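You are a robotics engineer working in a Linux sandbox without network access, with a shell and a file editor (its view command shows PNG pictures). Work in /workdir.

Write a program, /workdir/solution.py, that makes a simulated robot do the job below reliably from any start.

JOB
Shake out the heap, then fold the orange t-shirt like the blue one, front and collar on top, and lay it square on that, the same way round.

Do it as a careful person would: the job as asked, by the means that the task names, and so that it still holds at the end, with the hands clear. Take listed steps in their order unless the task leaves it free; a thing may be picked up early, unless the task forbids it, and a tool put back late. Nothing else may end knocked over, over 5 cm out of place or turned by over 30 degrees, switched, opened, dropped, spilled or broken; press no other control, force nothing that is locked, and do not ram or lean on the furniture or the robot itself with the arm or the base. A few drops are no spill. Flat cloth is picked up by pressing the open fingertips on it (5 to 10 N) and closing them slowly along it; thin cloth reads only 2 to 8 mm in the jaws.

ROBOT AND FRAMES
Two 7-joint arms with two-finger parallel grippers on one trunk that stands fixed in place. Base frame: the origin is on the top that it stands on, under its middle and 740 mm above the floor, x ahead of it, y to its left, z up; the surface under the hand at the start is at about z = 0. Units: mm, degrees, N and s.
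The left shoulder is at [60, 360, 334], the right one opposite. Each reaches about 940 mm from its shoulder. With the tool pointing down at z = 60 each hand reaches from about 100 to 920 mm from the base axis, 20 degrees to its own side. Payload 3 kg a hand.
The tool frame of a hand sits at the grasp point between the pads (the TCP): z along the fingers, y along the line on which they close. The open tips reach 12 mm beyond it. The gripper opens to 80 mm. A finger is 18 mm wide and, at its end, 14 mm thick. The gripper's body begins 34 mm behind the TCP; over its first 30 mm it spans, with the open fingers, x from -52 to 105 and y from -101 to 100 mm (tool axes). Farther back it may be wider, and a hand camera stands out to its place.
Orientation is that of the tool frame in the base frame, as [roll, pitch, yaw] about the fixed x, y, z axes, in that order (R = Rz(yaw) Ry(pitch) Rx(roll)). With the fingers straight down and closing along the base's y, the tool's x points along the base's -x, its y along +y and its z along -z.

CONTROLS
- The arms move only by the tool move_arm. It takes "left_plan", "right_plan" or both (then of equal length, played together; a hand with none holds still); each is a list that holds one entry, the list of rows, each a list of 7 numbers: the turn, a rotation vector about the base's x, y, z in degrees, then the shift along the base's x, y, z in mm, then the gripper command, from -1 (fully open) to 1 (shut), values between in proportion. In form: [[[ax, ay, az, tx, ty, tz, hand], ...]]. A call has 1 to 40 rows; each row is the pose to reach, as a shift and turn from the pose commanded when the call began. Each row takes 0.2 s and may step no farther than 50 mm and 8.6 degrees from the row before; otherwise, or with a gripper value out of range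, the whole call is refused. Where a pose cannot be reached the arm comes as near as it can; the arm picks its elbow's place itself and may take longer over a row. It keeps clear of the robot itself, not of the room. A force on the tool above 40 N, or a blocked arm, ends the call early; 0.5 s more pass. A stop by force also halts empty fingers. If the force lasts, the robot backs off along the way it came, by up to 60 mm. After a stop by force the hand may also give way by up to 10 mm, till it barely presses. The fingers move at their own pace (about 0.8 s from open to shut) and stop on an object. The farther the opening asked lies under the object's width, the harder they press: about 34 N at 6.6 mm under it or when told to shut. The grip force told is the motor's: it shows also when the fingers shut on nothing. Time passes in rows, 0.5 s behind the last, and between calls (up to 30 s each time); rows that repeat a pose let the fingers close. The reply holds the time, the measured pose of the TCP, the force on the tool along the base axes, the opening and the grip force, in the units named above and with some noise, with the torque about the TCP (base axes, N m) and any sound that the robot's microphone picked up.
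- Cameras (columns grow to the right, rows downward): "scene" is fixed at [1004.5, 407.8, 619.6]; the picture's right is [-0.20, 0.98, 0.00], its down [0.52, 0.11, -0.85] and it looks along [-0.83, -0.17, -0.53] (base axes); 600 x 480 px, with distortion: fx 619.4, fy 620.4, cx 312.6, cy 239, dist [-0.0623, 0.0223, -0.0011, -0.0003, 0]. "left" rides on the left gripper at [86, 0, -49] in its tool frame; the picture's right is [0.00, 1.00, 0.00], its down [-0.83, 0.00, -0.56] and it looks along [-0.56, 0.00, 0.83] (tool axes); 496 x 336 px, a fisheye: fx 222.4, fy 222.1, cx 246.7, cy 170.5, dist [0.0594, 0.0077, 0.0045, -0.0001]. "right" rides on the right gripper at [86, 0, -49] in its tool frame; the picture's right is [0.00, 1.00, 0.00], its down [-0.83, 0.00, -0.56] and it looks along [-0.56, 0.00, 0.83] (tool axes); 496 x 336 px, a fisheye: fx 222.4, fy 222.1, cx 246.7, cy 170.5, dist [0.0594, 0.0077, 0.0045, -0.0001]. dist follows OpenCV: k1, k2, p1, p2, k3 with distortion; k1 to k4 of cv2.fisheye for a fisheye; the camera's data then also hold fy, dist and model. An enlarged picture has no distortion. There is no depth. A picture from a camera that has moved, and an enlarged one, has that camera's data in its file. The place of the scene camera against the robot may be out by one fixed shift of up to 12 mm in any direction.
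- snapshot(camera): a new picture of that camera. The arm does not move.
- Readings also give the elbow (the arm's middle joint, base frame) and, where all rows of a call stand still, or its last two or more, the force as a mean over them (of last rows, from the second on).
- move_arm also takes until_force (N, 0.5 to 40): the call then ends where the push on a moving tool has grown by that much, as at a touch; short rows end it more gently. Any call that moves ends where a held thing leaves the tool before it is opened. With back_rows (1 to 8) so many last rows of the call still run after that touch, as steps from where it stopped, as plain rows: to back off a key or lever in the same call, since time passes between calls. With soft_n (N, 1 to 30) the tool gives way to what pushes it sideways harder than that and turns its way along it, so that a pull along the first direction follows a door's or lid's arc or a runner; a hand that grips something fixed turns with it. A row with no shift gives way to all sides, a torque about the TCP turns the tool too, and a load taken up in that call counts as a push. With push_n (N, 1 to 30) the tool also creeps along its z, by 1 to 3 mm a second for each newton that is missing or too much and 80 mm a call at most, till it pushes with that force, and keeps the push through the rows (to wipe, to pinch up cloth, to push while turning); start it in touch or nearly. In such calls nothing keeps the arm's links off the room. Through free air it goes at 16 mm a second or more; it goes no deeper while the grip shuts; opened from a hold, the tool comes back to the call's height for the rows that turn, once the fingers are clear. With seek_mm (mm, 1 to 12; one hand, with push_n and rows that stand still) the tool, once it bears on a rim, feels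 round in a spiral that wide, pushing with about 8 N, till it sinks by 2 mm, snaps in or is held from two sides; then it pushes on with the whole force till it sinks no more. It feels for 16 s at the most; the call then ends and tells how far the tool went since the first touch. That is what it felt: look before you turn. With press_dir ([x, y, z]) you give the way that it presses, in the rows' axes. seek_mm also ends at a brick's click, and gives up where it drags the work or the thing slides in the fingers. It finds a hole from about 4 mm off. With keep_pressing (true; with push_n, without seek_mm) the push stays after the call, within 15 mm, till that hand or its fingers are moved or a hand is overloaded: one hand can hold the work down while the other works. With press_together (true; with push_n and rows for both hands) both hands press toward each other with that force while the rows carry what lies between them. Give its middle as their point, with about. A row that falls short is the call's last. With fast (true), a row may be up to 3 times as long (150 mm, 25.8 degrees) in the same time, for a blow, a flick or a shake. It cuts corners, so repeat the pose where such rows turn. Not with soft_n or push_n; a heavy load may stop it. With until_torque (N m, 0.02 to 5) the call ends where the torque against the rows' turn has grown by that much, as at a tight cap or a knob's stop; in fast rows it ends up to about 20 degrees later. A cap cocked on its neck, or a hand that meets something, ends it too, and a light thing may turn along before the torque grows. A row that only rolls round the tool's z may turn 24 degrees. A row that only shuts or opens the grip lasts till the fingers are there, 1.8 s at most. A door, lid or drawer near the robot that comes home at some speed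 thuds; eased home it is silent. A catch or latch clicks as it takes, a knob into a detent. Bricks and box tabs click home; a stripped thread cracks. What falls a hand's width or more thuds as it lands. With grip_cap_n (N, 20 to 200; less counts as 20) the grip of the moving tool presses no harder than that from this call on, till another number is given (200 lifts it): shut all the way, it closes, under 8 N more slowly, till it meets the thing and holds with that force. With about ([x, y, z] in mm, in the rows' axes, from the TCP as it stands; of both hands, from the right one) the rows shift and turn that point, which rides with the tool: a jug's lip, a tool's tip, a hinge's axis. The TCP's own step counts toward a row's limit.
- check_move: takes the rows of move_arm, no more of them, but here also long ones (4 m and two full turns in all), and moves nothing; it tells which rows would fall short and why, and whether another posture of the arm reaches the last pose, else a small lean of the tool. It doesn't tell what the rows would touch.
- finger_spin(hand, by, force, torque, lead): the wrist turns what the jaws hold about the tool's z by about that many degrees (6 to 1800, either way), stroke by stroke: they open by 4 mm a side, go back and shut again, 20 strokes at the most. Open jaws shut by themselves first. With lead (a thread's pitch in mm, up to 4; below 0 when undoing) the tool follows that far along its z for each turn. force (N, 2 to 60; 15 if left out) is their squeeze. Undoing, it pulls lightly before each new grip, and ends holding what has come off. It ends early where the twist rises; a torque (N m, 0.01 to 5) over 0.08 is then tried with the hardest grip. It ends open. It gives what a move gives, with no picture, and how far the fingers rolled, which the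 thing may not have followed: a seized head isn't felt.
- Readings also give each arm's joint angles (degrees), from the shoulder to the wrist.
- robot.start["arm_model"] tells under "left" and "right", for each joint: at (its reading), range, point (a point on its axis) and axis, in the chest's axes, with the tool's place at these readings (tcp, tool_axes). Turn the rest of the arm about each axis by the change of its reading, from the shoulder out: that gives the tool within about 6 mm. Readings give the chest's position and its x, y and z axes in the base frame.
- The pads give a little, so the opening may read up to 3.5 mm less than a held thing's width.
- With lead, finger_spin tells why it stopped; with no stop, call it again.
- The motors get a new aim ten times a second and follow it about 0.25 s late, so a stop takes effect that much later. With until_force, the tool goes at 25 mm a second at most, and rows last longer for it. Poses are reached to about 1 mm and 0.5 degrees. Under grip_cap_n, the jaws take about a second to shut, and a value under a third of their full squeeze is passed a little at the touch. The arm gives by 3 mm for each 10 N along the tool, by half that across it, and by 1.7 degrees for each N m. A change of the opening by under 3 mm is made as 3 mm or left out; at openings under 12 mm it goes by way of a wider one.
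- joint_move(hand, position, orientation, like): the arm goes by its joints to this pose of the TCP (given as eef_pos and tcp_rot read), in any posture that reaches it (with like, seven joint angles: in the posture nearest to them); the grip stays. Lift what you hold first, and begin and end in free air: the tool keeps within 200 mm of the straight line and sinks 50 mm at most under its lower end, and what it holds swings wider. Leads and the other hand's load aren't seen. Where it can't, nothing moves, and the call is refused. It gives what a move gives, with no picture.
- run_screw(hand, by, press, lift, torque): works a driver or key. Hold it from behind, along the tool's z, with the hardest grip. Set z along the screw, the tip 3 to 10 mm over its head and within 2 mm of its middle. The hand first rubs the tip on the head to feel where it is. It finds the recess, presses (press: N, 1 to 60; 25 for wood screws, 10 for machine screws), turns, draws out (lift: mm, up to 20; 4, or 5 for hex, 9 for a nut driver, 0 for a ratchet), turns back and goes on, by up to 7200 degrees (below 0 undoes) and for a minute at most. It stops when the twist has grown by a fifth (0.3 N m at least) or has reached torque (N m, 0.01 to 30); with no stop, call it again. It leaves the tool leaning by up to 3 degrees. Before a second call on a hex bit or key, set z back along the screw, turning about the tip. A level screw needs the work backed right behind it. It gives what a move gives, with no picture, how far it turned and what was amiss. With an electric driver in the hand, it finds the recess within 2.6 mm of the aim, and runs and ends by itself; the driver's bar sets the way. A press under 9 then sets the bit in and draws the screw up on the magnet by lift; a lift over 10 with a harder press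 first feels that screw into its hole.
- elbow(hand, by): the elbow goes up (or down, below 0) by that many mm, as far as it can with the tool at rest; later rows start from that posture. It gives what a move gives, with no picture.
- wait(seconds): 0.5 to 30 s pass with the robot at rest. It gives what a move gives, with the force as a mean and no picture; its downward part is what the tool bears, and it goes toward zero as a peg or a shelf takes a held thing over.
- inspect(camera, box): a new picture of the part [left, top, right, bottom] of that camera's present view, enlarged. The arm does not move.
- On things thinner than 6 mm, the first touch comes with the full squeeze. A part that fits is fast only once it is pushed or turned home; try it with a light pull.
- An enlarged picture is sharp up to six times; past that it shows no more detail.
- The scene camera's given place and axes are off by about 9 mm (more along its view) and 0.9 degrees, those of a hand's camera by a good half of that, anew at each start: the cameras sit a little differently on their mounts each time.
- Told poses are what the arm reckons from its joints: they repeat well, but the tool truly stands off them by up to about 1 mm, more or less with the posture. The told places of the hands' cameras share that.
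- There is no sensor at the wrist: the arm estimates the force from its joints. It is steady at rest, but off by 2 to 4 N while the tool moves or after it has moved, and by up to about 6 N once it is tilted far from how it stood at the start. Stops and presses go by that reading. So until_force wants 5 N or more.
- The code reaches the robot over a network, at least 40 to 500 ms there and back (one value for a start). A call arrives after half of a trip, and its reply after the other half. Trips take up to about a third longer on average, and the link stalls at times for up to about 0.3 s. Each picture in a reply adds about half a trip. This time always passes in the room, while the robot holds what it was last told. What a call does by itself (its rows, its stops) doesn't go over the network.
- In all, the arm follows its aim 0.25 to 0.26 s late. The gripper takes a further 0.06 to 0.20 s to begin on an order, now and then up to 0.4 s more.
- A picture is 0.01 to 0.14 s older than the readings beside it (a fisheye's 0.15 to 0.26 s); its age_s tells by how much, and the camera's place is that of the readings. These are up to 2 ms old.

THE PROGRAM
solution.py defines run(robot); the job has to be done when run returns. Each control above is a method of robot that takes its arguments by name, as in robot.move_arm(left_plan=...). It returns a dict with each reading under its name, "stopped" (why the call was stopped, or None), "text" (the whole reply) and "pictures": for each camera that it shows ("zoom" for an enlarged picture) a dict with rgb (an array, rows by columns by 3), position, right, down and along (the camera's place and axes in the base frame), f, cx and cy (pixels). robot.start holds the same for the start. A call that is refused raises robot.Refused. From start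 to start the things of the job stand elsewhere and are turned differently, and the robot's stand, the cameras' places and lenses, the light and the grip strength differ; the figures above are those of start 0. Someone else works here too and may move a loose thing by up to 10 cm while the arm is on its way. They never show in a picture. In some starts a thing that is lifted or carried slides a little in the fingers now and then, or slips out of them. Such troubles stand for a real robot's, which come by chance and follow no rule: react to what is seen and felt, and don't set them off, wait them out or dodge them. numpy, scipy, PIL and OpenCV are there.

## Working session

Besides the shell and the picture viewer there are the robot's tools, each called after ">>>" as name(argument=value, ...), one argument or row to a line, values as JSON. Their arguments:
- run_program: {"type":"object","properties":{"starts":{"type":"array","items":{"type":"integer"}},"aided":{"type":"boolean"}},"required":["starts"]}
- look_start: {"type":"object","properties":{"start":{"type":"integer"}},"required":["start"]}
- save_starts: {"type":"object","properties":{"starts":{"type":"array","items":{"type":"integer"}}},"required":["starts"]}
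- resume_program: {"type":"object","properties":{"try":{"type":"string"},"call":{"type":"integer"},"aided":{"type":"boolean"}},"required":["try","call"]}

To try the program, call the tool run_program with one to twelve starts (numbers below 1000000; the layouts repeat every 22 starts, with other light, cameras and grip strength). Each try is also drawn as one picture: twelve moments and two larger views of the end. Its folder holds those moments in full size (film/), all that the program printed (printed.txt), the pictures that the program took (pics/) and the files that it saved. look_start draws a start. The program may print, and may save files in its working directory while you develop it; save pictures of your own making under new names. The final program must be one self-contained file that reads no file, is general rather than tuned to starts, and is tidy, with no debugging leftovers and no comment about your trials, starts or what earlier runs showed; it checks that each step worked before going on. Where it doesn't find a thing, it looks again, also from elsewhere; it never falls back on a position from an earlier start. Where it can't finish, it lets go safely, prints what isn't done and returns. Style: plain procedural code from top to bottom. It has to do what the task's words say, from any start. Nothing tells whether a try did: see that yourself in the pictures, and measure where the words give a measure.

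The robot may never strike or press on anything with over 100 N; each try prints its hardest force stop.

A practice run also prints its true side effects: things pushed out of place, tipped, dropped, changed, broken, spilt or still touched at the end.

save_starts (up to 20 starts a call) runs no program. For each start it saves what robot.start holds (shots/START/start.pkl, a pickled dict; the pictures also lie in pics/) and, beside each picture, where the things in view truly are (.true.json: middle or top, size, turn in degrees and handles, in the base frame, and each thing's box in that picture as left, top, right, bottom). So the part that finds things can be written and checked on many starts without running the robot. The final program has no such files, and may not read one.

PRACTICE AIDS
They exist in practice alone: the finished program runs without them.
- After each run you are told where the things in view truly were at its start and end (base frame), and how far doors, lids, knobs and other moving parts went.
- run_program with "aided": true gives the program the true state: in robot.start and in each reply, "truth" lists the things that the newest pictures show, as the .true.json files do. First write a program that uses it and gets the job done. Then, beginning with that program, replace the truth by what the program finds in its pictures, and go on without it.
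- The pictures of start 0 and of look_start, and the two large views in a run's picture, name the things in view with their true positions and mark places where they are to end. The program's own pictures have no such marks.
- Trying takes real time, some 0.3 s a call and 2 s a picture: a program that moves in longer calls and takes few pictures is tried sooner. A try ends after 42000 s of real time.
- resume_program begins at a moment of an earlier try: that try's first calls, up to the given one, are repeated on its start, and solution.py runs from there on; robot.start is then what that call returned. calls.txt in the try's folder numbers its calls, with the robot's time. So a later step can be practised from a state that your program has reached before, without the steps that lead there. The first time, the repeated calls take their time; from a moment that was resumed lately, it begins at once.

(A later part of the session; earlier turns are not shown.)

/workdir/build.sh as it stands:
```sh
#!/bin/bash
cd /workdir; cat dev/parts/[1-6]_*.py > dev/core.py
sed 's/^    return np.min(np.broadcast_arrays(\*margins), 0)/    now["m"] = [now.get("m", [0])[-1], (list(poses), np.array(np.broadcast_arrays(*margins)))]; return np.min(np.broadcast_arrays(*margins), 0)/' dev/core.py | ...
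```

```bash
cd /workdir && cat dev/xf.py
```

```text
def turn_flap(start, goal, inward):
    sweep = np.linspace(0, np.pi, 7)[1:]
    p = start + (goal - start) * (1 - np.cos(sweep)) / 2
    z = np.interp(sweep, [0, np.pi], [height(start, 5) + 18, height(goal) + 30]) + min(0.55 * abs(goal - start), 60) * np.sin(sweep)
    choices = []
    for h in HANDS:
        for angle in pair_angle(inward * np.array([1j, -1j])):
            grips, way = holding([h], start, 0, angle), holding([h], p, z, angle)
            spare = min(pinch_room(grips, 28, inward), room(way).min(), 20)
            choices.append((spare - 5 * over(-spare) - abs(angle - 90) / 50 - awkward(h, start) / 20 - abs(start - SHOULDER[h]) / 100, spare, grips, way))
    _, spare, grips, way = max(choices, key=lambda c: c[0])
    pinch(grips, 28, inward)
    go(way)
    check_hold(grips)
    let_go(grips, inward, 30, 8, 15)

def fold_corner(shirt, frame, side):
    hem = -150 - edge_along(shirt, frame, -150, -1)
    corner = outermost(shirt, frame, hem + 40 + 130j * side, unit(-0.6 + 1j * side), 90)
    inside = unit(GRID[shirt["mask"] & (abs(GRID - corner) < 45)].mean() - corner)
    start = corner + 34 * inside
    turn_flap(start, place(frame, hem + 20 + 36j * side), -1j * side * frame[1])

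def end_grips(shirt, frame, inset):
    """Grips at the corners of the end that is toward the robot."""
    end = -100 - edge_along(shirt, frame, -100, -1)
    asides = np.maximum(widths(shirt, frame, (end + 35, end + 50)).mean(1) - 17, 62) * [1, -1]
    left, right = (place(frame, 1j * s - 100 + inset - edge_along(shirt, frame, 1j * s - 100, -1)) for s in asides)
    return holding(HANDS, (left + right) / 2, 0, pair_angle(left - right), abs(left - right)), -1j * unit(left - right)

def fold_hem(shirt, frame):
    grips, inward = end_grips(shirt, frame, 30)
    span = abs(flat(grips["left"] - grips["right"]))
    start = local(frame, flat(grips["left"] + grips["right"]) / 2)
    pinch(grips, 28, inward)
    sweep = np.linspace(0, np.pi, 7)[1:]
    p = place(frame, start + (HEMGOAL - start) * (1 - np.cos(sweep)) / 2)
    go(holding(HANDS, p, np.interp(sweep, [0, np.pi], [18, 38 + height(p[-1])]) + 112 * np.sin(sweep), pair_angle(1j * frame[1]), span + 4))
    check_hold(HANDS)
    along, z = HEMGOAL + np.array([-4, -14, -14, -14, 20, 45, 45, 45]), np.array([40, 40, 40, 30, 30, 30, 80, 140])
    ways = holding(HANDS, place(frame, along), z + height(p[-1]), pair_angle(1j * frame[1]), span + 4)
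    go({h: way + pose(0, 0, 0, 0, np.r_[12, [24] * 7]) for h, way in ways.items()}, anyway=True)
    scene["shirt"] = place(frame, -100)

def turn_over(shirt, frame, target, base):
    grips, inward = end_grips(shirt, frame, BITE + 2)
    span = abs(flat(grips["left"] - grips["right"]))
    size = edge_along(shirt, frame, -100, 1) + edge_along(shirt, frame, -100, -1)
    hang = size - BITE - 2
    back = BITE + 2 - size / 2
    sweep = np.radians([90, 90, 65, 40, 15, 0])
    along = back + hang * (1 - np.cos(sweep)) + 15 * np.sin(sweep)
    ways = by_shoulders(target, along, base + hang * np.sin(sweep) + [85, 15, 15, 15, 15, 27], span + 2)
    say("turn over", size, span, room(ways).round())
    pinch(grips, BITE, inward, 3)
    scene["lay"] = None, None
    lift({h: way[0] for h, way in ways.items()}, 45); _shot("hang")
    go(ways)
    check_hold(HANDS)
    let_go(HANDS, -target[1], BITE, 30)
    scene.update(shirt=target[0], lay=("folded", None))

HEMGOAL, BITE = -52, 36
def experiment():
    frame = scene["lay"][1]
    sh = again()
    fold_hem(sh, frame)
    _V["tag"] = "half"; sh = look(); say("   widths", widths(sh, frame, range(-30, -211, -30)).astype(int).tolist(), _true_in(frame), _shape_in(frame)); _shot("half")
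    turn_over(sh, frame, (380 - 30j, heading(-150)), 0)
    _V["tag"] = "flipped"; folded_frame(look()); _shot("done")
```

View /tmp/m.png

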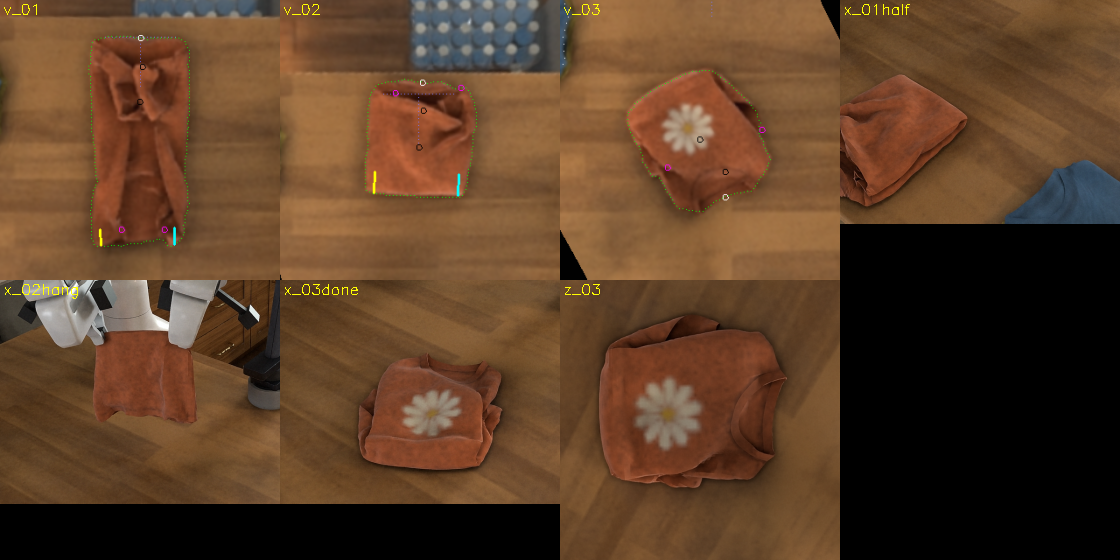

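```bash
cd /workdir && wc -l dev/parts/*.py && cat dev/parts/6_fold.py
```

```text
  123 dev/parts/1_head.py
  186 dev/parts/2_arms.py
  361 dev/parts/3_sight.py
  168 dev/parts/4_cloth.py
  223 dev/parts/5_spread.py
  233 dev/parts/6_fold.py
 1294 total
# ---------------------------------------------------------------- folding

def widths(shirt, frame, places):
    """How far the cloth reaches to the left and to the right at these places of its length."""
    return np.array([[edge_along(shirt, frame, t, 1j * side) for t in places] for side in (1, -1)])


def top_of(shirt, lay):
    """The frame of a shirt that was laid by its hem, and whether it lies flat."""
    model = pattern(TOP + [-165 + 170j, -175 + 143j, -330 + 143j])
    model = part_of(model, (abs(model[0].imag) < 110) | (model[0].real < -180))
    _, frame = best_fit(shirt, model, lay[1] * heading(np.arange(-6, 7, 2)))
    shoulders = matched(shirt["edge"], model, frame)[model[0].real > -58].mean()
    return frame, shoulders > 0.55 and widths(shirt, frame, (-90, -120)).min() > 110


def fold_sleeve(shirt, frame, side):
    """Pinches the sleeve's end and lays it across the back, a little toward the collar; the side folds with it."""
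    inward, sweep = -1j * side * frame[1], np.linspace(0, np.pi, 7)[1:]
    choices = []
    for along in (-93, -105, -117, -129, -141):
        for short in (0, 18, 36):
            aside = edge_along(shirt, frame, along, 1j * side) - 32 - short
            start = place(frame, along + 1j * side * aside)
            far = 2 * (aside + 6 - FOLD_LINE) + 0.55 * height(place(frame, along))
            goal = start + far * (inward + 0.07 * frame[1])
            p = start + (goal - start) * (1 - np.cos(sweep)) / 2
            z = np.interp(sweep, [0, np.pi], [height(start, 5) + 18, height(goal) + 30]) + min(0.55 * far, 60) * np.sin(sweep)
            for h in HANDS:
                for angle in pair_angle(inward * np.array([1j, -1j])):
                    grips, way = holding([h], start, 0, angle), holding([h], p, z, angle)
                    spare = min(pinch_room(grips, 28, inward), room(way).min(), 20)
                    effort = abs(angle - 90) / 50 + awkward(h, start) / 20 + abs(start - SHOULDER[h]) / 100
                    effort += 0.4 * abs(along + 105) + 0.5 * short + over(120 - aside)
                    choices.append((spare - 5 * over(-spare) - effort, spare, grips, way))
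    _, spare, grips, way = max(choices, key=lambda c: c[0])
    if spare < -5:
        raise RuntimeError("the sleeve is out of reach")
    pinch(grips, 28, inward)
    go(way)
    check_hold(grips)
    let_go(grips, inward, 30, 8, 15)


def by_shoulders(frame, along, z, span):
    """Poses of the hands that hold the shoulders of a shirt which is to lie folded in this frame."""
    origin, direction = np.asarray(frame[0])[..., None], np.asarray(frame[1])[..., None]
    return holding(HANDS, origin + direction * along, z, pair_angle(direction / 1j), np.maximum(span, 124), 15)


def s_way(frame, base, span, shift=0):
    """The hands' way that lays the hanging shirt in this frame: hem first (shifted so), then the chest back over it."""
    along = np.array([50, 50, -48, -116, -144, -114, -44, 10, 41]) + shift * np.array([1, 1, 1, 1, 1, 0.7, 0.3, 0, 0])
    z = np.array([405, 365, 295, 210, 165, 180, 160, 108, 42])
    return by_shoulders(frame, along, z + base, span + np.array([0, 0, 0, 0, 0, 3, 6, 10, 10]))


def free_spot(span):
    """A frame on the bare table where the folded shirt can be laid and be fetched by one hand."""
    spot, direction, _ = spots(np.arange(200, 601, 20), np.arange(-400, 401, 20), 180 + np.arange(-45, 46, 15))
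    carrier = min(HANDS, key=lambda h: abs(scene["pile"][0] - SHOULDER[h]))
    frame = (spot, direction)
    cost = crowding(frame, [130 + 110j, -130 + 110j]) + 2 * awkward(carrier, place(frame, -60))
    cost += sum(pair_cost((spot, -direction), t + 72j) for t in (140, -110)) + abs(direction - scene["pile"][1]) * 20
    k = cheapest(cost, lambda k: room(s_way((spot[k], direction[k]), 0, span)).min(-1))
    return spot[k], direction[k]


def fold_in_half(shirt, frame):
    """Lifts the shirt by its shoulders and lays it folded on the pile, or beside it if both hands cannot get there."""
    asides = []
    for side, width in zip((1, -1), np.clip(widths(shirt, frame, (-50, -65)).mean(1), 78, 98)):
        tried = np.arange(width - 15, 60, -2)
        brink = over(21 - abs(off_pile(place(frame, -41 + 1j * side * tried)) - 5))
        asides.append(side * tried[np.argmax(tried - 5 * brink)])
    grips, inward = pair_grips(shirt, frame, asides, INSET)
    span = abs(flat(grips["left"] - grips["right"]))
    spot = None if room(s_way(scene["pile"], scene["pile_top"], span)).min() > 2 else free_spot(span)
    base = 0 if spot else scene["pile_top"]
    pinch(grips, 28, inward)
    scene["lay"] = None, None
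    lift({h: way[0] for h, way in s_way(spot or scene["pile"], base, span).items()}, 45)
    follow_pile([corrected(p) for p in snap(HANDS)])
    lay_folded(spot or scene["pile"], base, span)


def lay_folded(frame, base, span):
    """Lays the lower half, anew if it lands off its place, then the upper half, and strokes the collar flat."""
    scene["shirt"], shift = frame[0], 0
    for tries_left in (2, 1, 0):
        ways = s_way(frame, base, span, shift)
        go({h: way[:5] for h, way in ways.items()})
        check_hold(HANDS)
        lower = look_ahead(frame)
        if lower is None or not tries_left:
            break
        left, right = widths(lower, frame, (-30, 0, 30)).mean(1)
        miss = np.mean([edge_along(lower, frame, aside, 1) for aside in (50j, -50j)]) - 81 + 0.5j * (left - right)
        if abs(miss.real) < 14 and abs(miss.imag) < 10:
            break
        shift -= 0.75 * miss / max(1, abs(miss) / 30)
        go({h: way[3::-1] for h, way in ways.items()})
    go({h: way[5:] for h, way in ways.items()})
    check_hold(HANDS)
    along, z = np.array([37, 27, 27, 27, 62, 96, 96, 96]), np.array([42, 42, 42, 29, 29, 29, 80, 140])
    ways = by_shoulders(frame, along, z + base, span + 10)
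    go({h: way + pose(0, 0, 0, 0, np.r_[12, [24] * 7]) for h, way in ways.items()}, anyway=True)
    scene["lay"] = "folded", None


def fold(shirt, frame):
    """Does the next fold of the shirt that lies face down in this frame. False if it no longer lends itself to that."""
    collar = pattern(TOP)
    in_place = matched(shirt["edge"], collar, frame)[abs(collar[0].imag) < 70].mean() > 0.4
    reaches = widths(shirt, frame, np.arange(-60, -131, -10))
    scene["folds"] += 1
    if not in_place or reaches.min() < 58 or scene["folds"] > 4:
        return False
    sides = [side for side, reach in zip((1, -1), reaches) if reach.max() > 125]
    for side in sides:
        fold_sleeve(shirt, frame, side)
    if not sides:
        fold_in_half(shirt, frame)
    return True


def folded_frame(shirt):
    """The frame of the shirt if it lies neatly folded, front up, else None."""
    if not face_up(shirt, shirt["middle"]) or not 0.7 < area(shirt["mask"]) / 32000 < 1.4:
        return None
    points, normals = shirt["edge"]
    turn = heading(cv2.minAreaRect(np.c_[points.real, points.imag].astype("f4"))[2]) * 1j ** np.arange(4)
    direction = turn[np.argmax(((shirt["middle"] - shirt["print"].mean()) / turn).real)]
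    q = points / direction
    low, high = (np.percentile(q.real, k) + 1j * np.percentile(q.imag, k) for k in (2, 98))
    frame, size = ((low + high) / 2 * direction, direction), high - low
    filled = area(shirt["mask"]) / (size.real * size.imag)
    jutting = max((points / d).real.max() - np.median((points / d).real[(normals / d).real > 0.7]) for d in turn)
    print_at = local(frame, shirt["print"].mean())
    sized = abs(size.real - 198) < 20 and abs(size.imag - 181) < 20
    return frame if sized and filled > 0.85 and jutting < 16 and abs(print_at.imag) < 22 else None


def off_target(frame):
    """How far the folded shirt's corners are from where they belong."""
    corners = np.array([95 + 84j, 95 - 84j, -95 + 84j, -95 - 84j])
    miss = local(scene["pile"], place(frame, corners)) - corners
    return max(abs(miss.real).max(), abs(miss.imag).max())


def carry(shirt, frame):
    """Takes the folded shirt by the middle of its fold and lays it on the pile, collar end first.

    It keeps its shape as long as it is kept taut, so it is lifted straight up and laid along an arc.
    """
    back = 46 - edge_along(shirt, frame, 0, -1)
    hang = edge_along(shirt, frame, 0, 1) - back
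    start, pile, sweep = place(frame, back), scene["pile"], np.radians([90, 90, 65, 40, 15, 0])
    p = np.r_[place(frame, back + np.array([-15, -20, 0, 40])), place(pile, back + hang * (1 - np.cos(sweep)) + 15 * np.sin(sweep))]
    z = np.r_[height(start) + np.array([70, 140, 200, 250]), scene["pile_top"] + hang * np.sin(sweep) + [75, 15, 15, 15, 15, 27]]
    choices = []
    for h in HANDS:
        for first in pair_angle(frame[1] * np.array([1j, -1j])):
            for full_turn in (-360, 0, 360):
                turn = np.angle(pile[1] / frame[1], deg=True) + full_turn
                grips = holding([h], start, 0, first)
                way = holding([h], p, z, first + turn * (np.arange(len(p)) > 3))
                spare = min(pinch_room(grips, 44, frame[1]), room(way).min(), 30)
                choices.append((spare - abs(turn) / 50, grips, way))
    spare, grips, way = max(choices, key=lambda c: c[0])
    if spare < -8:
        raise RuntimeError("the pile is out of reach")
    pinch(grips, 44, frame[1], 4)
    scene["lay"] = None, None
    go({h: w[:5] for h, w in way.items()}, 36)
    check_hold(grips)
    follow_pile([corrected(p) for p in snap(grips)])
    moved = pose(scene["pile"][0] - pile[0], 0, 0)
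    go({h: w[4:] + moved for h, w in way.items()})
    check_hold(grips)
    let_go(grips, -pile[1], 44, 30)
    scene.update(shirt=scene["pile"][0], lay=("carried", None))


# ---------------------------------------------------------------- the job

def advance():
    """Does the next step: with the shirt in a hand, or else after a look at it. True once it lies folded on the pile."""
    if shut_hands():
        return pass_on(shut_hands()[0])
    shirt = look() if scene["shirt"] is not None else None
    if shirt is None:
        scene["shirt"] = survey(now["dice"].uniform(-12, 12) if "camera_error" in scene else 0)
        return False
    how, frame = scene["lay"] if scene["hitches"] < 3 else (None, None)
    if how == "by two tips" and (grips := flat_hem(shirt, frame)):
        return lay_by_hem(*grips)
    if how == "by the hem":
        frame, lies_flat = top_of(shirt, frame)
        if face_up(shirt, place(frame, -145)) or not lies_flat:
            return take_sleeve(shirt, frame, face_up(shirt, place(frame, -145)))
        how = "face down"
        scene.update(lay=(how, frame), folds=0)
    if how == "face down" and fold(shirt, frame):
        return False
    if how in ("folded", "carried") and (frame := folded_frame(shirt)):
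        if off_target(frame) < 20:
            return True
        if how == "folded":
            return carry(shirt, frame)
    take_tip(shirt, abs(shirt["edge"][0] - shirt["middle"]))


def run(robot):
    scene.clear()
    scene.update(shirt=None, lay=(None, None), hitches=0)
    now.clear()
    now.update(robot=robot, reply=robot.start, dice=np.random.default_rng(0))
    take_bearings(HANDS)
    for _ in range(ROUNDS):
        try:
            if advance():
                print("The orange t-shirt lies folded on the blue one.")
                return
            scene["hitches"] = 0
        except (RuntimeError, robot.Refused) as hitch:
            print("step broken off:", hitch)
            scene["hitches"] += 1
            recover(scene["hitches"] < 2)
            if scene["hitches"] > 7:
                break
    recover(False)
    print("Not done: the orange t-shirt does not lie neatly folded on the blue one.")
```

```bash
cd /workdir && cat res.py dev/hooks.py; cat runs/054*/calls.txt | cut -c1-100 | tail -60
```

```text
# res.py try:start:L ... [-- extra.py] : builds solution.py that resumes at those looks; prints the call numbers
import sys,pickle,re,subprocess,numpy as np,json,glob
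args=sys.argv[1:]; extra=args[args.index('--')+1:] if '--' in args else []; args=args[:args.index('--')] if extra else args
S={}
for a in args:
    t,st,L=a.split(':'); d=f'runs/{t}_start{st}'; s=pickle.load(open(f'{d}/s_{int(L):02d}.pkl','rb'))
    l=[l for l in open(d+'/log.txt') if l.startswith(f'L{L} ')][0]; c=int(re.search(r'c=(\d+)',l)[1])-1
    calls={int(x.split()[0]):x.split() for x in open(d+'/calls.txt')}; off=s.get('call0',0); c+=off
    assert calls[c][3]=='wait',calls[c]
    cam=json.load(open(sorted(glob.glob(f'runs/*_start{st}/pics/000_scene.json')+glob.glob(f'shots/{int(st)%22}/pics/*scene.json'))[0]))
    S[float(calls[c][1])]={'scene':s['scene'],'last':s['last'],'call':c,'cam':{k:cam[k] for k in('position','right','down','along','f','cx','cy')}}
    print(f'{t}_start{st} call {c}')
open('/tmp/res_snip.py','w').write(f'''
_S = pickle.loads({pickle.dumps(S)!r})
def run(robot):
    s = _S[min(_S, key=lambda t: abs(t - robot.start["time"]))]
    robot = _Spy(robot); _V.update(call0=s["call"], last=s["last"], scenecam=s["cam"], film=True, tag="resumed")
    scene.update(s["scene"]); now.update(robot=robot, reply=robot.start, dice=np.random.default_rng(0)); take_bearings(HANDS)
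    try:
        experiment()
    except Exception: say(traceback.format_exc()[-900:])
    say("end", _t(), f"real={{time.time()-_T0:.0f}}")
def experiment():
    while not advance(): pass
def again(z=540):
    """the look at which the try was resumed"""
    h = min(HANDS, key=lambda h: abs(flat(now[h]) - scene["shirt"]))
    picture = corrected(snap([h])[0]); follow_pile([picture])
    sh = find_shirt(from_above(picture, height(scene["shirt"]) + 18 if scene["lay"][0] == "folded" else height(GRID) + 4))
    _after_look(sh, scene["shirt"])
    return sh
''')
subprocess.run(['./build.sh','/tmp/res_snip.py']+extra)


# ======== dev hooks
import os, time, pickle, traceback
_T0 = time.time(); _N = [0]
_MOCK = os.environ.get("MOCKDIR")
LIMIT = float(os.environ.get("LIMIT", 420))
def say(*a):
    with open("log.txt", "a") as f: f.write(" ".join(map(str, a)) + "\n")
print = say
def _c(p): return f"({p.real:.0f},{p.imag:.0f})"
def _f(fr): return _c(fr[0]) + f"@{np.angle(fr[1], deg=True):.0f}"
def _t(): return f"t={now['reply']['time']:.0f} c={_V.get('calls')}"
def _wrap(name, after=None, before=None):
    f = globals()[name]
    def g(*a, **k):
        if before: before(*a, **k)
        r = f(*a, **k)
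        if after: after(r, *a, **k)
        return r
    globals()[name] = g
_V = {"tag": "start"}
def _tag(t): return lambda *a, **k: _V.update(tag=t)
def _save():
    if "im" in _V: cv2.imwrite(_V["name"], _V["im"][::-1, ::-1, ::-1])
def _px(p): q = (np.asarray(p) - _V["o"]) / 1.5; return np.stack([q.imag, q.real], -1).round().astype("i4")
def _dots(P, c):
    for q in _px(P): cv2.circle(_V["im"], tuple(map(int, q)), 0, c)
def _truth(key):
    return [t for t in _V.get("truth") or [] if key in t["name"]]
def _after_follow(r, pics):
    _V["pic"] = pics[0]
    if len(pics) > 1: say("   hang", _true_in((np.mean([flat(now[h]) for h in HANDS]), 1j * unit(flat(now["left"]) - flat(now["right"])))))
    if abs(_V.get("pile", 0) - scene["pile"][0]) > 4: say("   pile", _f(scene["pile"]), [(t["centre"], t.get("yaw")) for t in _truth("blue") + _truth("yellow")]); _V["pile"] = scene["pile"][0]
_wrap("follow_pile", _after_follow)
def _marks(sh):
    if sh: _dots(sh["edge"][0], (0, 255, 0))
    _dots(even_outline(place(scene["pile"], mirrored(FOLDED)))[0][::2], (255, 255, 255))
    if "last" in _V: _dots(place(_V["last"], np.r_[np.arange(-60, 61, 6) * 1j, -np.arange(0, 90, 6)]), (120, 120, 255))
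    for t in _truth("orange"):
        if "own_corners" in t:
            for k, q in enumerate(_px(flat(np.array(t["own_corners"] + [t["neck"]])))): cv2.putText(_V["im"], "o", (int(q[0]) - 4, int(q[1]) + 3), 0, 0.45, [(255, 0, 255), (255, 0, 255), (0, 0, 0), (0, 0, 0), (255, 255, 255)][k], 1)
    _save()
    if abs(_V.get("blue", 0) - (b := sum(flat(np.array(t["centre"])) for t in _truth("blue")))) > 3 and b: _V["blue"] = b; say("   blue at", _c(b), [t.get("yaw") for t in _truth("blue")])
def _after_look(sh, p, z=0):
    _N[0] += 1
    c = sh["middle"] if sh else p
    _V["o"] = c - 300 - 300j; g = _V["o"] + 1.5 * (np.arange(400)[:, None] + 1j * np.arange(400))
    _V["im"] = np.clip(np.exp(np.nan_to_num(from_above(_V["pic"], height(g) + 4, g))) * 1.4, 0, 255).astype("u1")
    _V["name"] = f"v_{_N[0]:02d}.png"
    pickle.dump({"pic": _V["pic"], "scene": dict(scene), "truth": _V.get("truth"), "last": _V.get("last"), "call0": _V.get("call0", 0), "now": {h: now[h] for h in HANDS}}, open(f"s_{_N[0]:02d}.pkl", "wb"))
    _marks(sh)
    say(f"L{_N[0]} {_t()} real={time.time()-_T0:.0f} step={_V['tag']}", sh and f"mid {_c(sh['middle'])} area {area(sh['mask'])/1000:.0f} print {len(sh['print'])*CELL**2:.0f} whole {sh['whole']} held {shut_hands()}")
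_wrap("glance", _after_look)
def _after_fit(r, sh, model, dirs):
    if r[0] > 0.62: _dots(place(r[1], model[0]), (80, 200, 255)); _save()
    say(f"   fit {len(model[0])} {r[0]:.2f} {_f(r[1])}")
_wrap("best_fit", _after_fit)
_wrap("top_of", lambda r, sh, lay: say("   top", _f((local(lay, r[0][0]), r[0][1] / lay[1])), r[1], widths(sh, r[0], (-60, -90, -120)).astype(int).tolist()))
def _before_pinch(grips, opening, inward=0, least=0):
    if "im" in _V:
        for h, g in grips.items():
            d = 1j * heading(g[3]) * opening / 2; m = flat(g) - inward * opening / 2
            cv2.line(_V["im"], *[tuple(map(int, q)) for q in _px([m - d, m + d])], (255, 255, 0) if h == "left" else (0, 255, 255), 2)
        _save()
    _V["tries"] = []
def _hands(hs): return " ".join(f"{h[0]}{now[h][:6].round().astype(int).tolist()} op {now['reply'][h+'_opening']}" for h in hs)
_wrap("pinch", lambda r, grips, *a, **k: say("   pinch", _t(), _hands(grips), *_V["tries"]), _before_pinch)
def _after_go(r, ways, speed=45, may_stop=False, **k):
    R = now["reply"]
    if may_stop:
        h = list(ways)[0]; _V["tries"].append(f"[z{R[h+'_eef_pos'][2]} F{R[h+'_wrist_force'][2]:.0f}{' STOP' if R['stopped'] else ''}" if k else f"{R[h+'_opening']}{' STOP' if R['stopped'] else ''}]")
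    for h in ways:
        if not _MOCK:
            e = np.linalg.norm(arm_balls(h, now[h])[0][len(HAND_BALLS)] - R[h + "_elbow"])
            if e > 130 and abs(e - _V.get("e", 0)) > 30: _V["e"] = e; say("   elbow off", h, round(e), now[h].round().tolist(), R[h + "_joint angles"])
            q5 = R[h + "_joint angles"][4]
            if abs(q5) > 50 and abs(q5 - _V.get("q5" + h, 0)) > 25: _V["q5" + h] = q5; say("   wrist off", h, now[h].round().tolist(), R[h + "_joint angles"])
_wrap("go", _after_go)
def _after_lay(r, hands, frame, laid, cost, drop, span=0, halt=999):
    _V["last"] = r[0]; _V["tag"] = "hem" if halt < 999 else "line" if len(hands) == 1 else "tips"
    say("   laid", _V["tag"], _f(r[0]), r[1], f"span {span:.0f} off pile {off_pile(r[0][0]):.0f}", _t(), _hands(hands))
def _after_tips(r, *a):
    lay, sh = r
    _N[0] += 1
    _V["o"] = place(lay, -70) - 300 - 300j; g = _V["o"] + 1.5 * (np.arange(400)[:, None] + 1j * np.arange(400))
    a, b = (from_above(corrected(p), height(g) + 4, g) for p in _V["snap"])
    _V["im"] = np.clip(np.exp(np.nan_to_num(np.where(local(lay, g)[..., None].imag > 0, a, b))) * 1.4, 0, 255).astype("u1")
    _V["name"] = f"v_{_N[0]:02d}.png"
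    pickle.dump({"pics": _V["snap"], "scene": dict(scene), "frame": lay, "truth": _V.get("truth"), "now": {h: now[h] for h in HANDS}}, open(f"m_{_N[0]:02d}.pkl", "wb"))
    _marks(sh)
    say(f"L{_N[0]} {_t()} real={time.time()-_T0:.0f} step=held", sh and f"area {area(sh['mask'])/1000:.0f} print {len(sh['print'])*CELL**2:.0f}", _true_in(lay))
_wrap("snap", lambda r, hs: _V.update(snap=r))
_wrap("flat_hem", lambda r, *a: r and say("   flat hem")); _wrap("take_sleeve", None, lambda sh, fr, c: say("   sleeve, crosswise", c))
_wrap("shake_and_lay", _after_lay)
_wrap("fold_sleeve", None, _tag("sleeve")); _wrap("fold_in_half", None, _tag("folded")); _wrap("carry", None, _tag("carried"))
def _shot(tag):
    if _MOCK or not _V.get("film"): return
    p = np.mean([now[h][:3] for h in shut_hands()], 0) - [0, 0, 120] if shut_hands() else in_space(scene["shirt"], 40)
    c = _V["scenecam"]; x, y, d = (p - c["position"]) @ camera_axes(c); r = min(c["f"] * (200 if shut_hands() else 160) / abs(d), 299)
    u, v = np.clip(c["cx"] + c["f"] * x / d, r, 600 - r), np.clip(c["cy"] + c["f"] * y / d, min(r, 240), 480 - min(r, 240))
    try: z = now["robot"].inspect(camera="scene", box=[max(0, int(u - r)), max(0, int(v - r)), min(600, int(u + r)), min(480, int(v + r))])["pictures"]["zoom"]["rgb"]
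    except now["robot"].Refused: return
    _V["k"] = _V.get("k", 0) + 1; cv2.imwrite(f"x_{_V['k']:02d}{tag}.png", z[..., ::-1])
_wrap("lift", lambda *a: _V["tag"] == "folded" and _shot("hang"))
_wrap("lay_folded", lambda *a: _shot("done")); _wrap("carry", lambda *a: _shot("done"))
def _after_ahead(sh, frame):
    if _V["tag"] != "folded": return
    z = height(frame[0]) + 8; g = place(frame, 1.0 * (np.arange(160, -161, -1)[:, None] + 1j * np.arange(160, -161, -1)))
    a, b = (from_above(corrected(p), z, g) for p in _V["snap"])
    im = np.clip(np.exp(np.nan_to_num(np.where(local(frame, g)[..., None].imag < 0, a, b))) * 1.4, 0, 255).astype("u1")
    for k in (-84, 84): im[::4, 160 - k] = 255
    for k in (-95, 95): im[160 - k, ::4] = 255
    _V["k"] = _V.get("k", 0) + 1; cv2.imwrite(f"x_{_V['k']:02d}mid.png", im[..., ::-1])
    say("   mid", _t(), sh and (widths(sh, frame, (-30, 0, 30, 55)).astype(int).tolist(), [int(edge_along(sh, frame, a, 1)) for a in (50j, -50j)]), _true_in(frame))
_wrap("look_ahead", _after_ahead)
_wrap("let_go", None, lambda hs, *a, **k: say("   release", _t(), _hands(hs)))
_wrap("recover", None, lambda k: say("   recover", _t(), _hands(HANDS), _V.get("tries", "")) or _V.update(tag=_V["tag"].rstrip("X") + "X"))
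_wrap("survey", lambda r, *a: say("survey", _t(), r, "pile" in scene and (_f(scene["pile"]), round(scene["pile_top"]), scene["table"][1].round().tolist(), scene["camera_error"].round(1).tolist())))
def _true_in(fr):
    return [np.round(np.c_[local(fr, flat(P)).real, local(fr, flat(P)).imag, P[:, 2]]).astype(int).tolist() for P in [np.array(t["own_corners"] + [t["neck"], t["centre"]]) for t in _truth("orange") if "own_corners" in t]]
def _shape_in(fr):
    return [(np.round(np.c_[local(fr, flat(P)).real, local(fr, flat(P)).imag, P[:, 2]]).astype(int).tolist(), t["top_z"], t["lies_open"]) for t in _truth("orange") for P in [np.array(t["corners"])]]
_wrap("fold", None, lambda sh, fr: say("   widths", widths(sh, fr, range(-60, -361, -30)).astype(int).tolist(), _true_in(fr)))
def _packet(sh):
    points, normals = sh["edge"]
    turn = heading(cv2.minAreaRect(np.c_[points.real, points.imag].astype("f4"))[2]) * 1j ** np.arange(4)
    direction = turn[np.argmax(((sh["middle"] - (sh["print"].mean() if len(sh["print"]) else 0)) / turn).real)]
    q = points / direction
    low, high = (np.percentile(q.real, k) + 1j * np.percentile(q.imag, k) for k in (2, 98))
    jut = [round((points / d).real.max() - np.median((points / d).real[(normals / d).real > 0.7])) for d in direction * 1j ** np.arange(4)]
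    return ((low + high) / 2 * direction, direction), high - low, jut
def _after_folded(r, sh):
    fr, size, jut = _packet(sh); far = abs(fr[0] - scene["pile"][0]) > 100
    say("   folded", "OK" if r else "NO", "size", _c(size), "fill", round(area(sh["mask"]) / (size.real * size.imag), 2), "jut", jut, "at", _f((local(scene["pile"], fr[0]), fr[1] / scene["pile"][1])), round(off_target(fr)))
    say("   true", _true_in(fr if far else scene["pile"]), _shape_in(fr if far else scene["pile"]), [(t["centre"], t.get("yaw")) for t in _truth("blue")], _f(scene["pile"]))
    if not _MOCK:
        z = now["robot"].inspect(camera=_V["pic"]["hand"], box=[178, 60, 318, 200])["pictures"]["zoom"]["rgb"]
        cv2.imwrite(f"z_{_N[0]:02d}.png", z[..., ::-1])
_wrap("folded_frame", _after_folded)
def _before_adv():
    if now["reply"]["time"] - now["robot"].start["time"] > LIMIT + 140 * (scene["lay"][0] in ("by the hem", "face down", "folded", "carried")): raise SystemExit
_wrap("advance", None, _before_adv)
_run = run
class _Spy:
    def __init__(s, r): s.r = r; s.start = r.start; s.Refused = r.Refused; _V["calls"] = 0
    def __getattr__(s, name):
        def f(**k):
            try: out = getattr(s.r, name)(**k)
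            except s.Refused as e: say("   REFUSED", name, str(e)[:160], k.get("position", "")); raise
            _V["calls"] += 1
            if "short" in out.get("text", ""): say("   TEXT", out["text"][max(0, out["text"].index("short") - 60):][:260].replace("\n", " "))
            if name == "snapshot": _V["truth"] = out.get("truth")
            return out
        return f
def run(robot):
    if "scene" in robot.start.get("pictures", {}): _V["scenecam"] = robot.start["pictures"]["scene"]; _V["film"] = True
    try: _run(_Spy(robot))
    except SystemExit: say("time limit")
    except Exception: say(traceback.format_exc()[-900:])
    say("end", _t(), f"real={time.time()-_T0:.0f}")
_go = go
def go(*a, **k):
    try: return _go(*a, **k)
    except RuntimeError as e:
        if "no room" in str(e):
            hs, m = now["m"][0]; i, j = np.unravel_index(m.argmin(), m.shape)
            say("   NOROOM", (["arms"] + [h + x for h in hs for x in ("near", "far", "twist", "wristpole", "trunk", "pile")])[i], round(m.min()), f"row {j}/{m.shape[1]}", [f.name for f in traceback.extract_stack() if f.name not in ("g", "go")][-3:])
        raise
_wrap("lay_by_tips", _after_tips)
72 153.4 s joint_move
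73 156.1 s joint_move
74 157.3 s move_arm
75 159.7 s move_arm
76 161.7 s move_arm
77 163.5 s move_arm
78 165.5 s move_arm
79 167.6 s joint_move
80 168.7 s wait
81 169.7 s wait
82 169.8 s snapshot
83 172.9 s joint_move
84 176.4 s joint_move
85 177.4 s move_arm
86 179.9 s move_arm
87 181.8 s move_arm
88 183.6 s move_arm
89 185.6 s move_arm
90 189.5 s joint_move
91 191.9 s joint_move
92 192.9 s move_arm
93 195.4 s move_arm
94 197.4 s move_arm
95 199.2 s move_arm
96 201.1 s move_arm
97 202.6 s joint_move
98 203.7 s wait
99 204.8 s wait
100 204.8 s snapshot
101 208.1 s joint_move
102 210.5 s joint_move
103 211.7 s move_arm
104 214.1 s move_arm
105 216.1 s move_arm
106 218.6 s move_arm
107 220.5 s move_arm
108 223.5 s move_arm
109 226.1 s move_arm
110 228.7 s joint_move
111 230.7 s joint_move
112 231.8 s wait
113 231.9 s snapshot
114 232.3 s inspect
115 235.2 s joint_move
116 238.0 s joint_move
117 239.8 s move_arm
118 242.2 s move_arm
119 244.2 s move_arm
120 246.7 s move_arm
121 248.6 s move_arm
122 252.7 s move_arm
123 252.7 s inspect
124 255.5 s move_arm
125 257.9 s move_arm
126 260.9 s joint_move
127 263.0 s joint_move
128 264.1 s wait
129 264.1 s snapshot
130 264.6 s inspect
131 264.7 s inspect
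```

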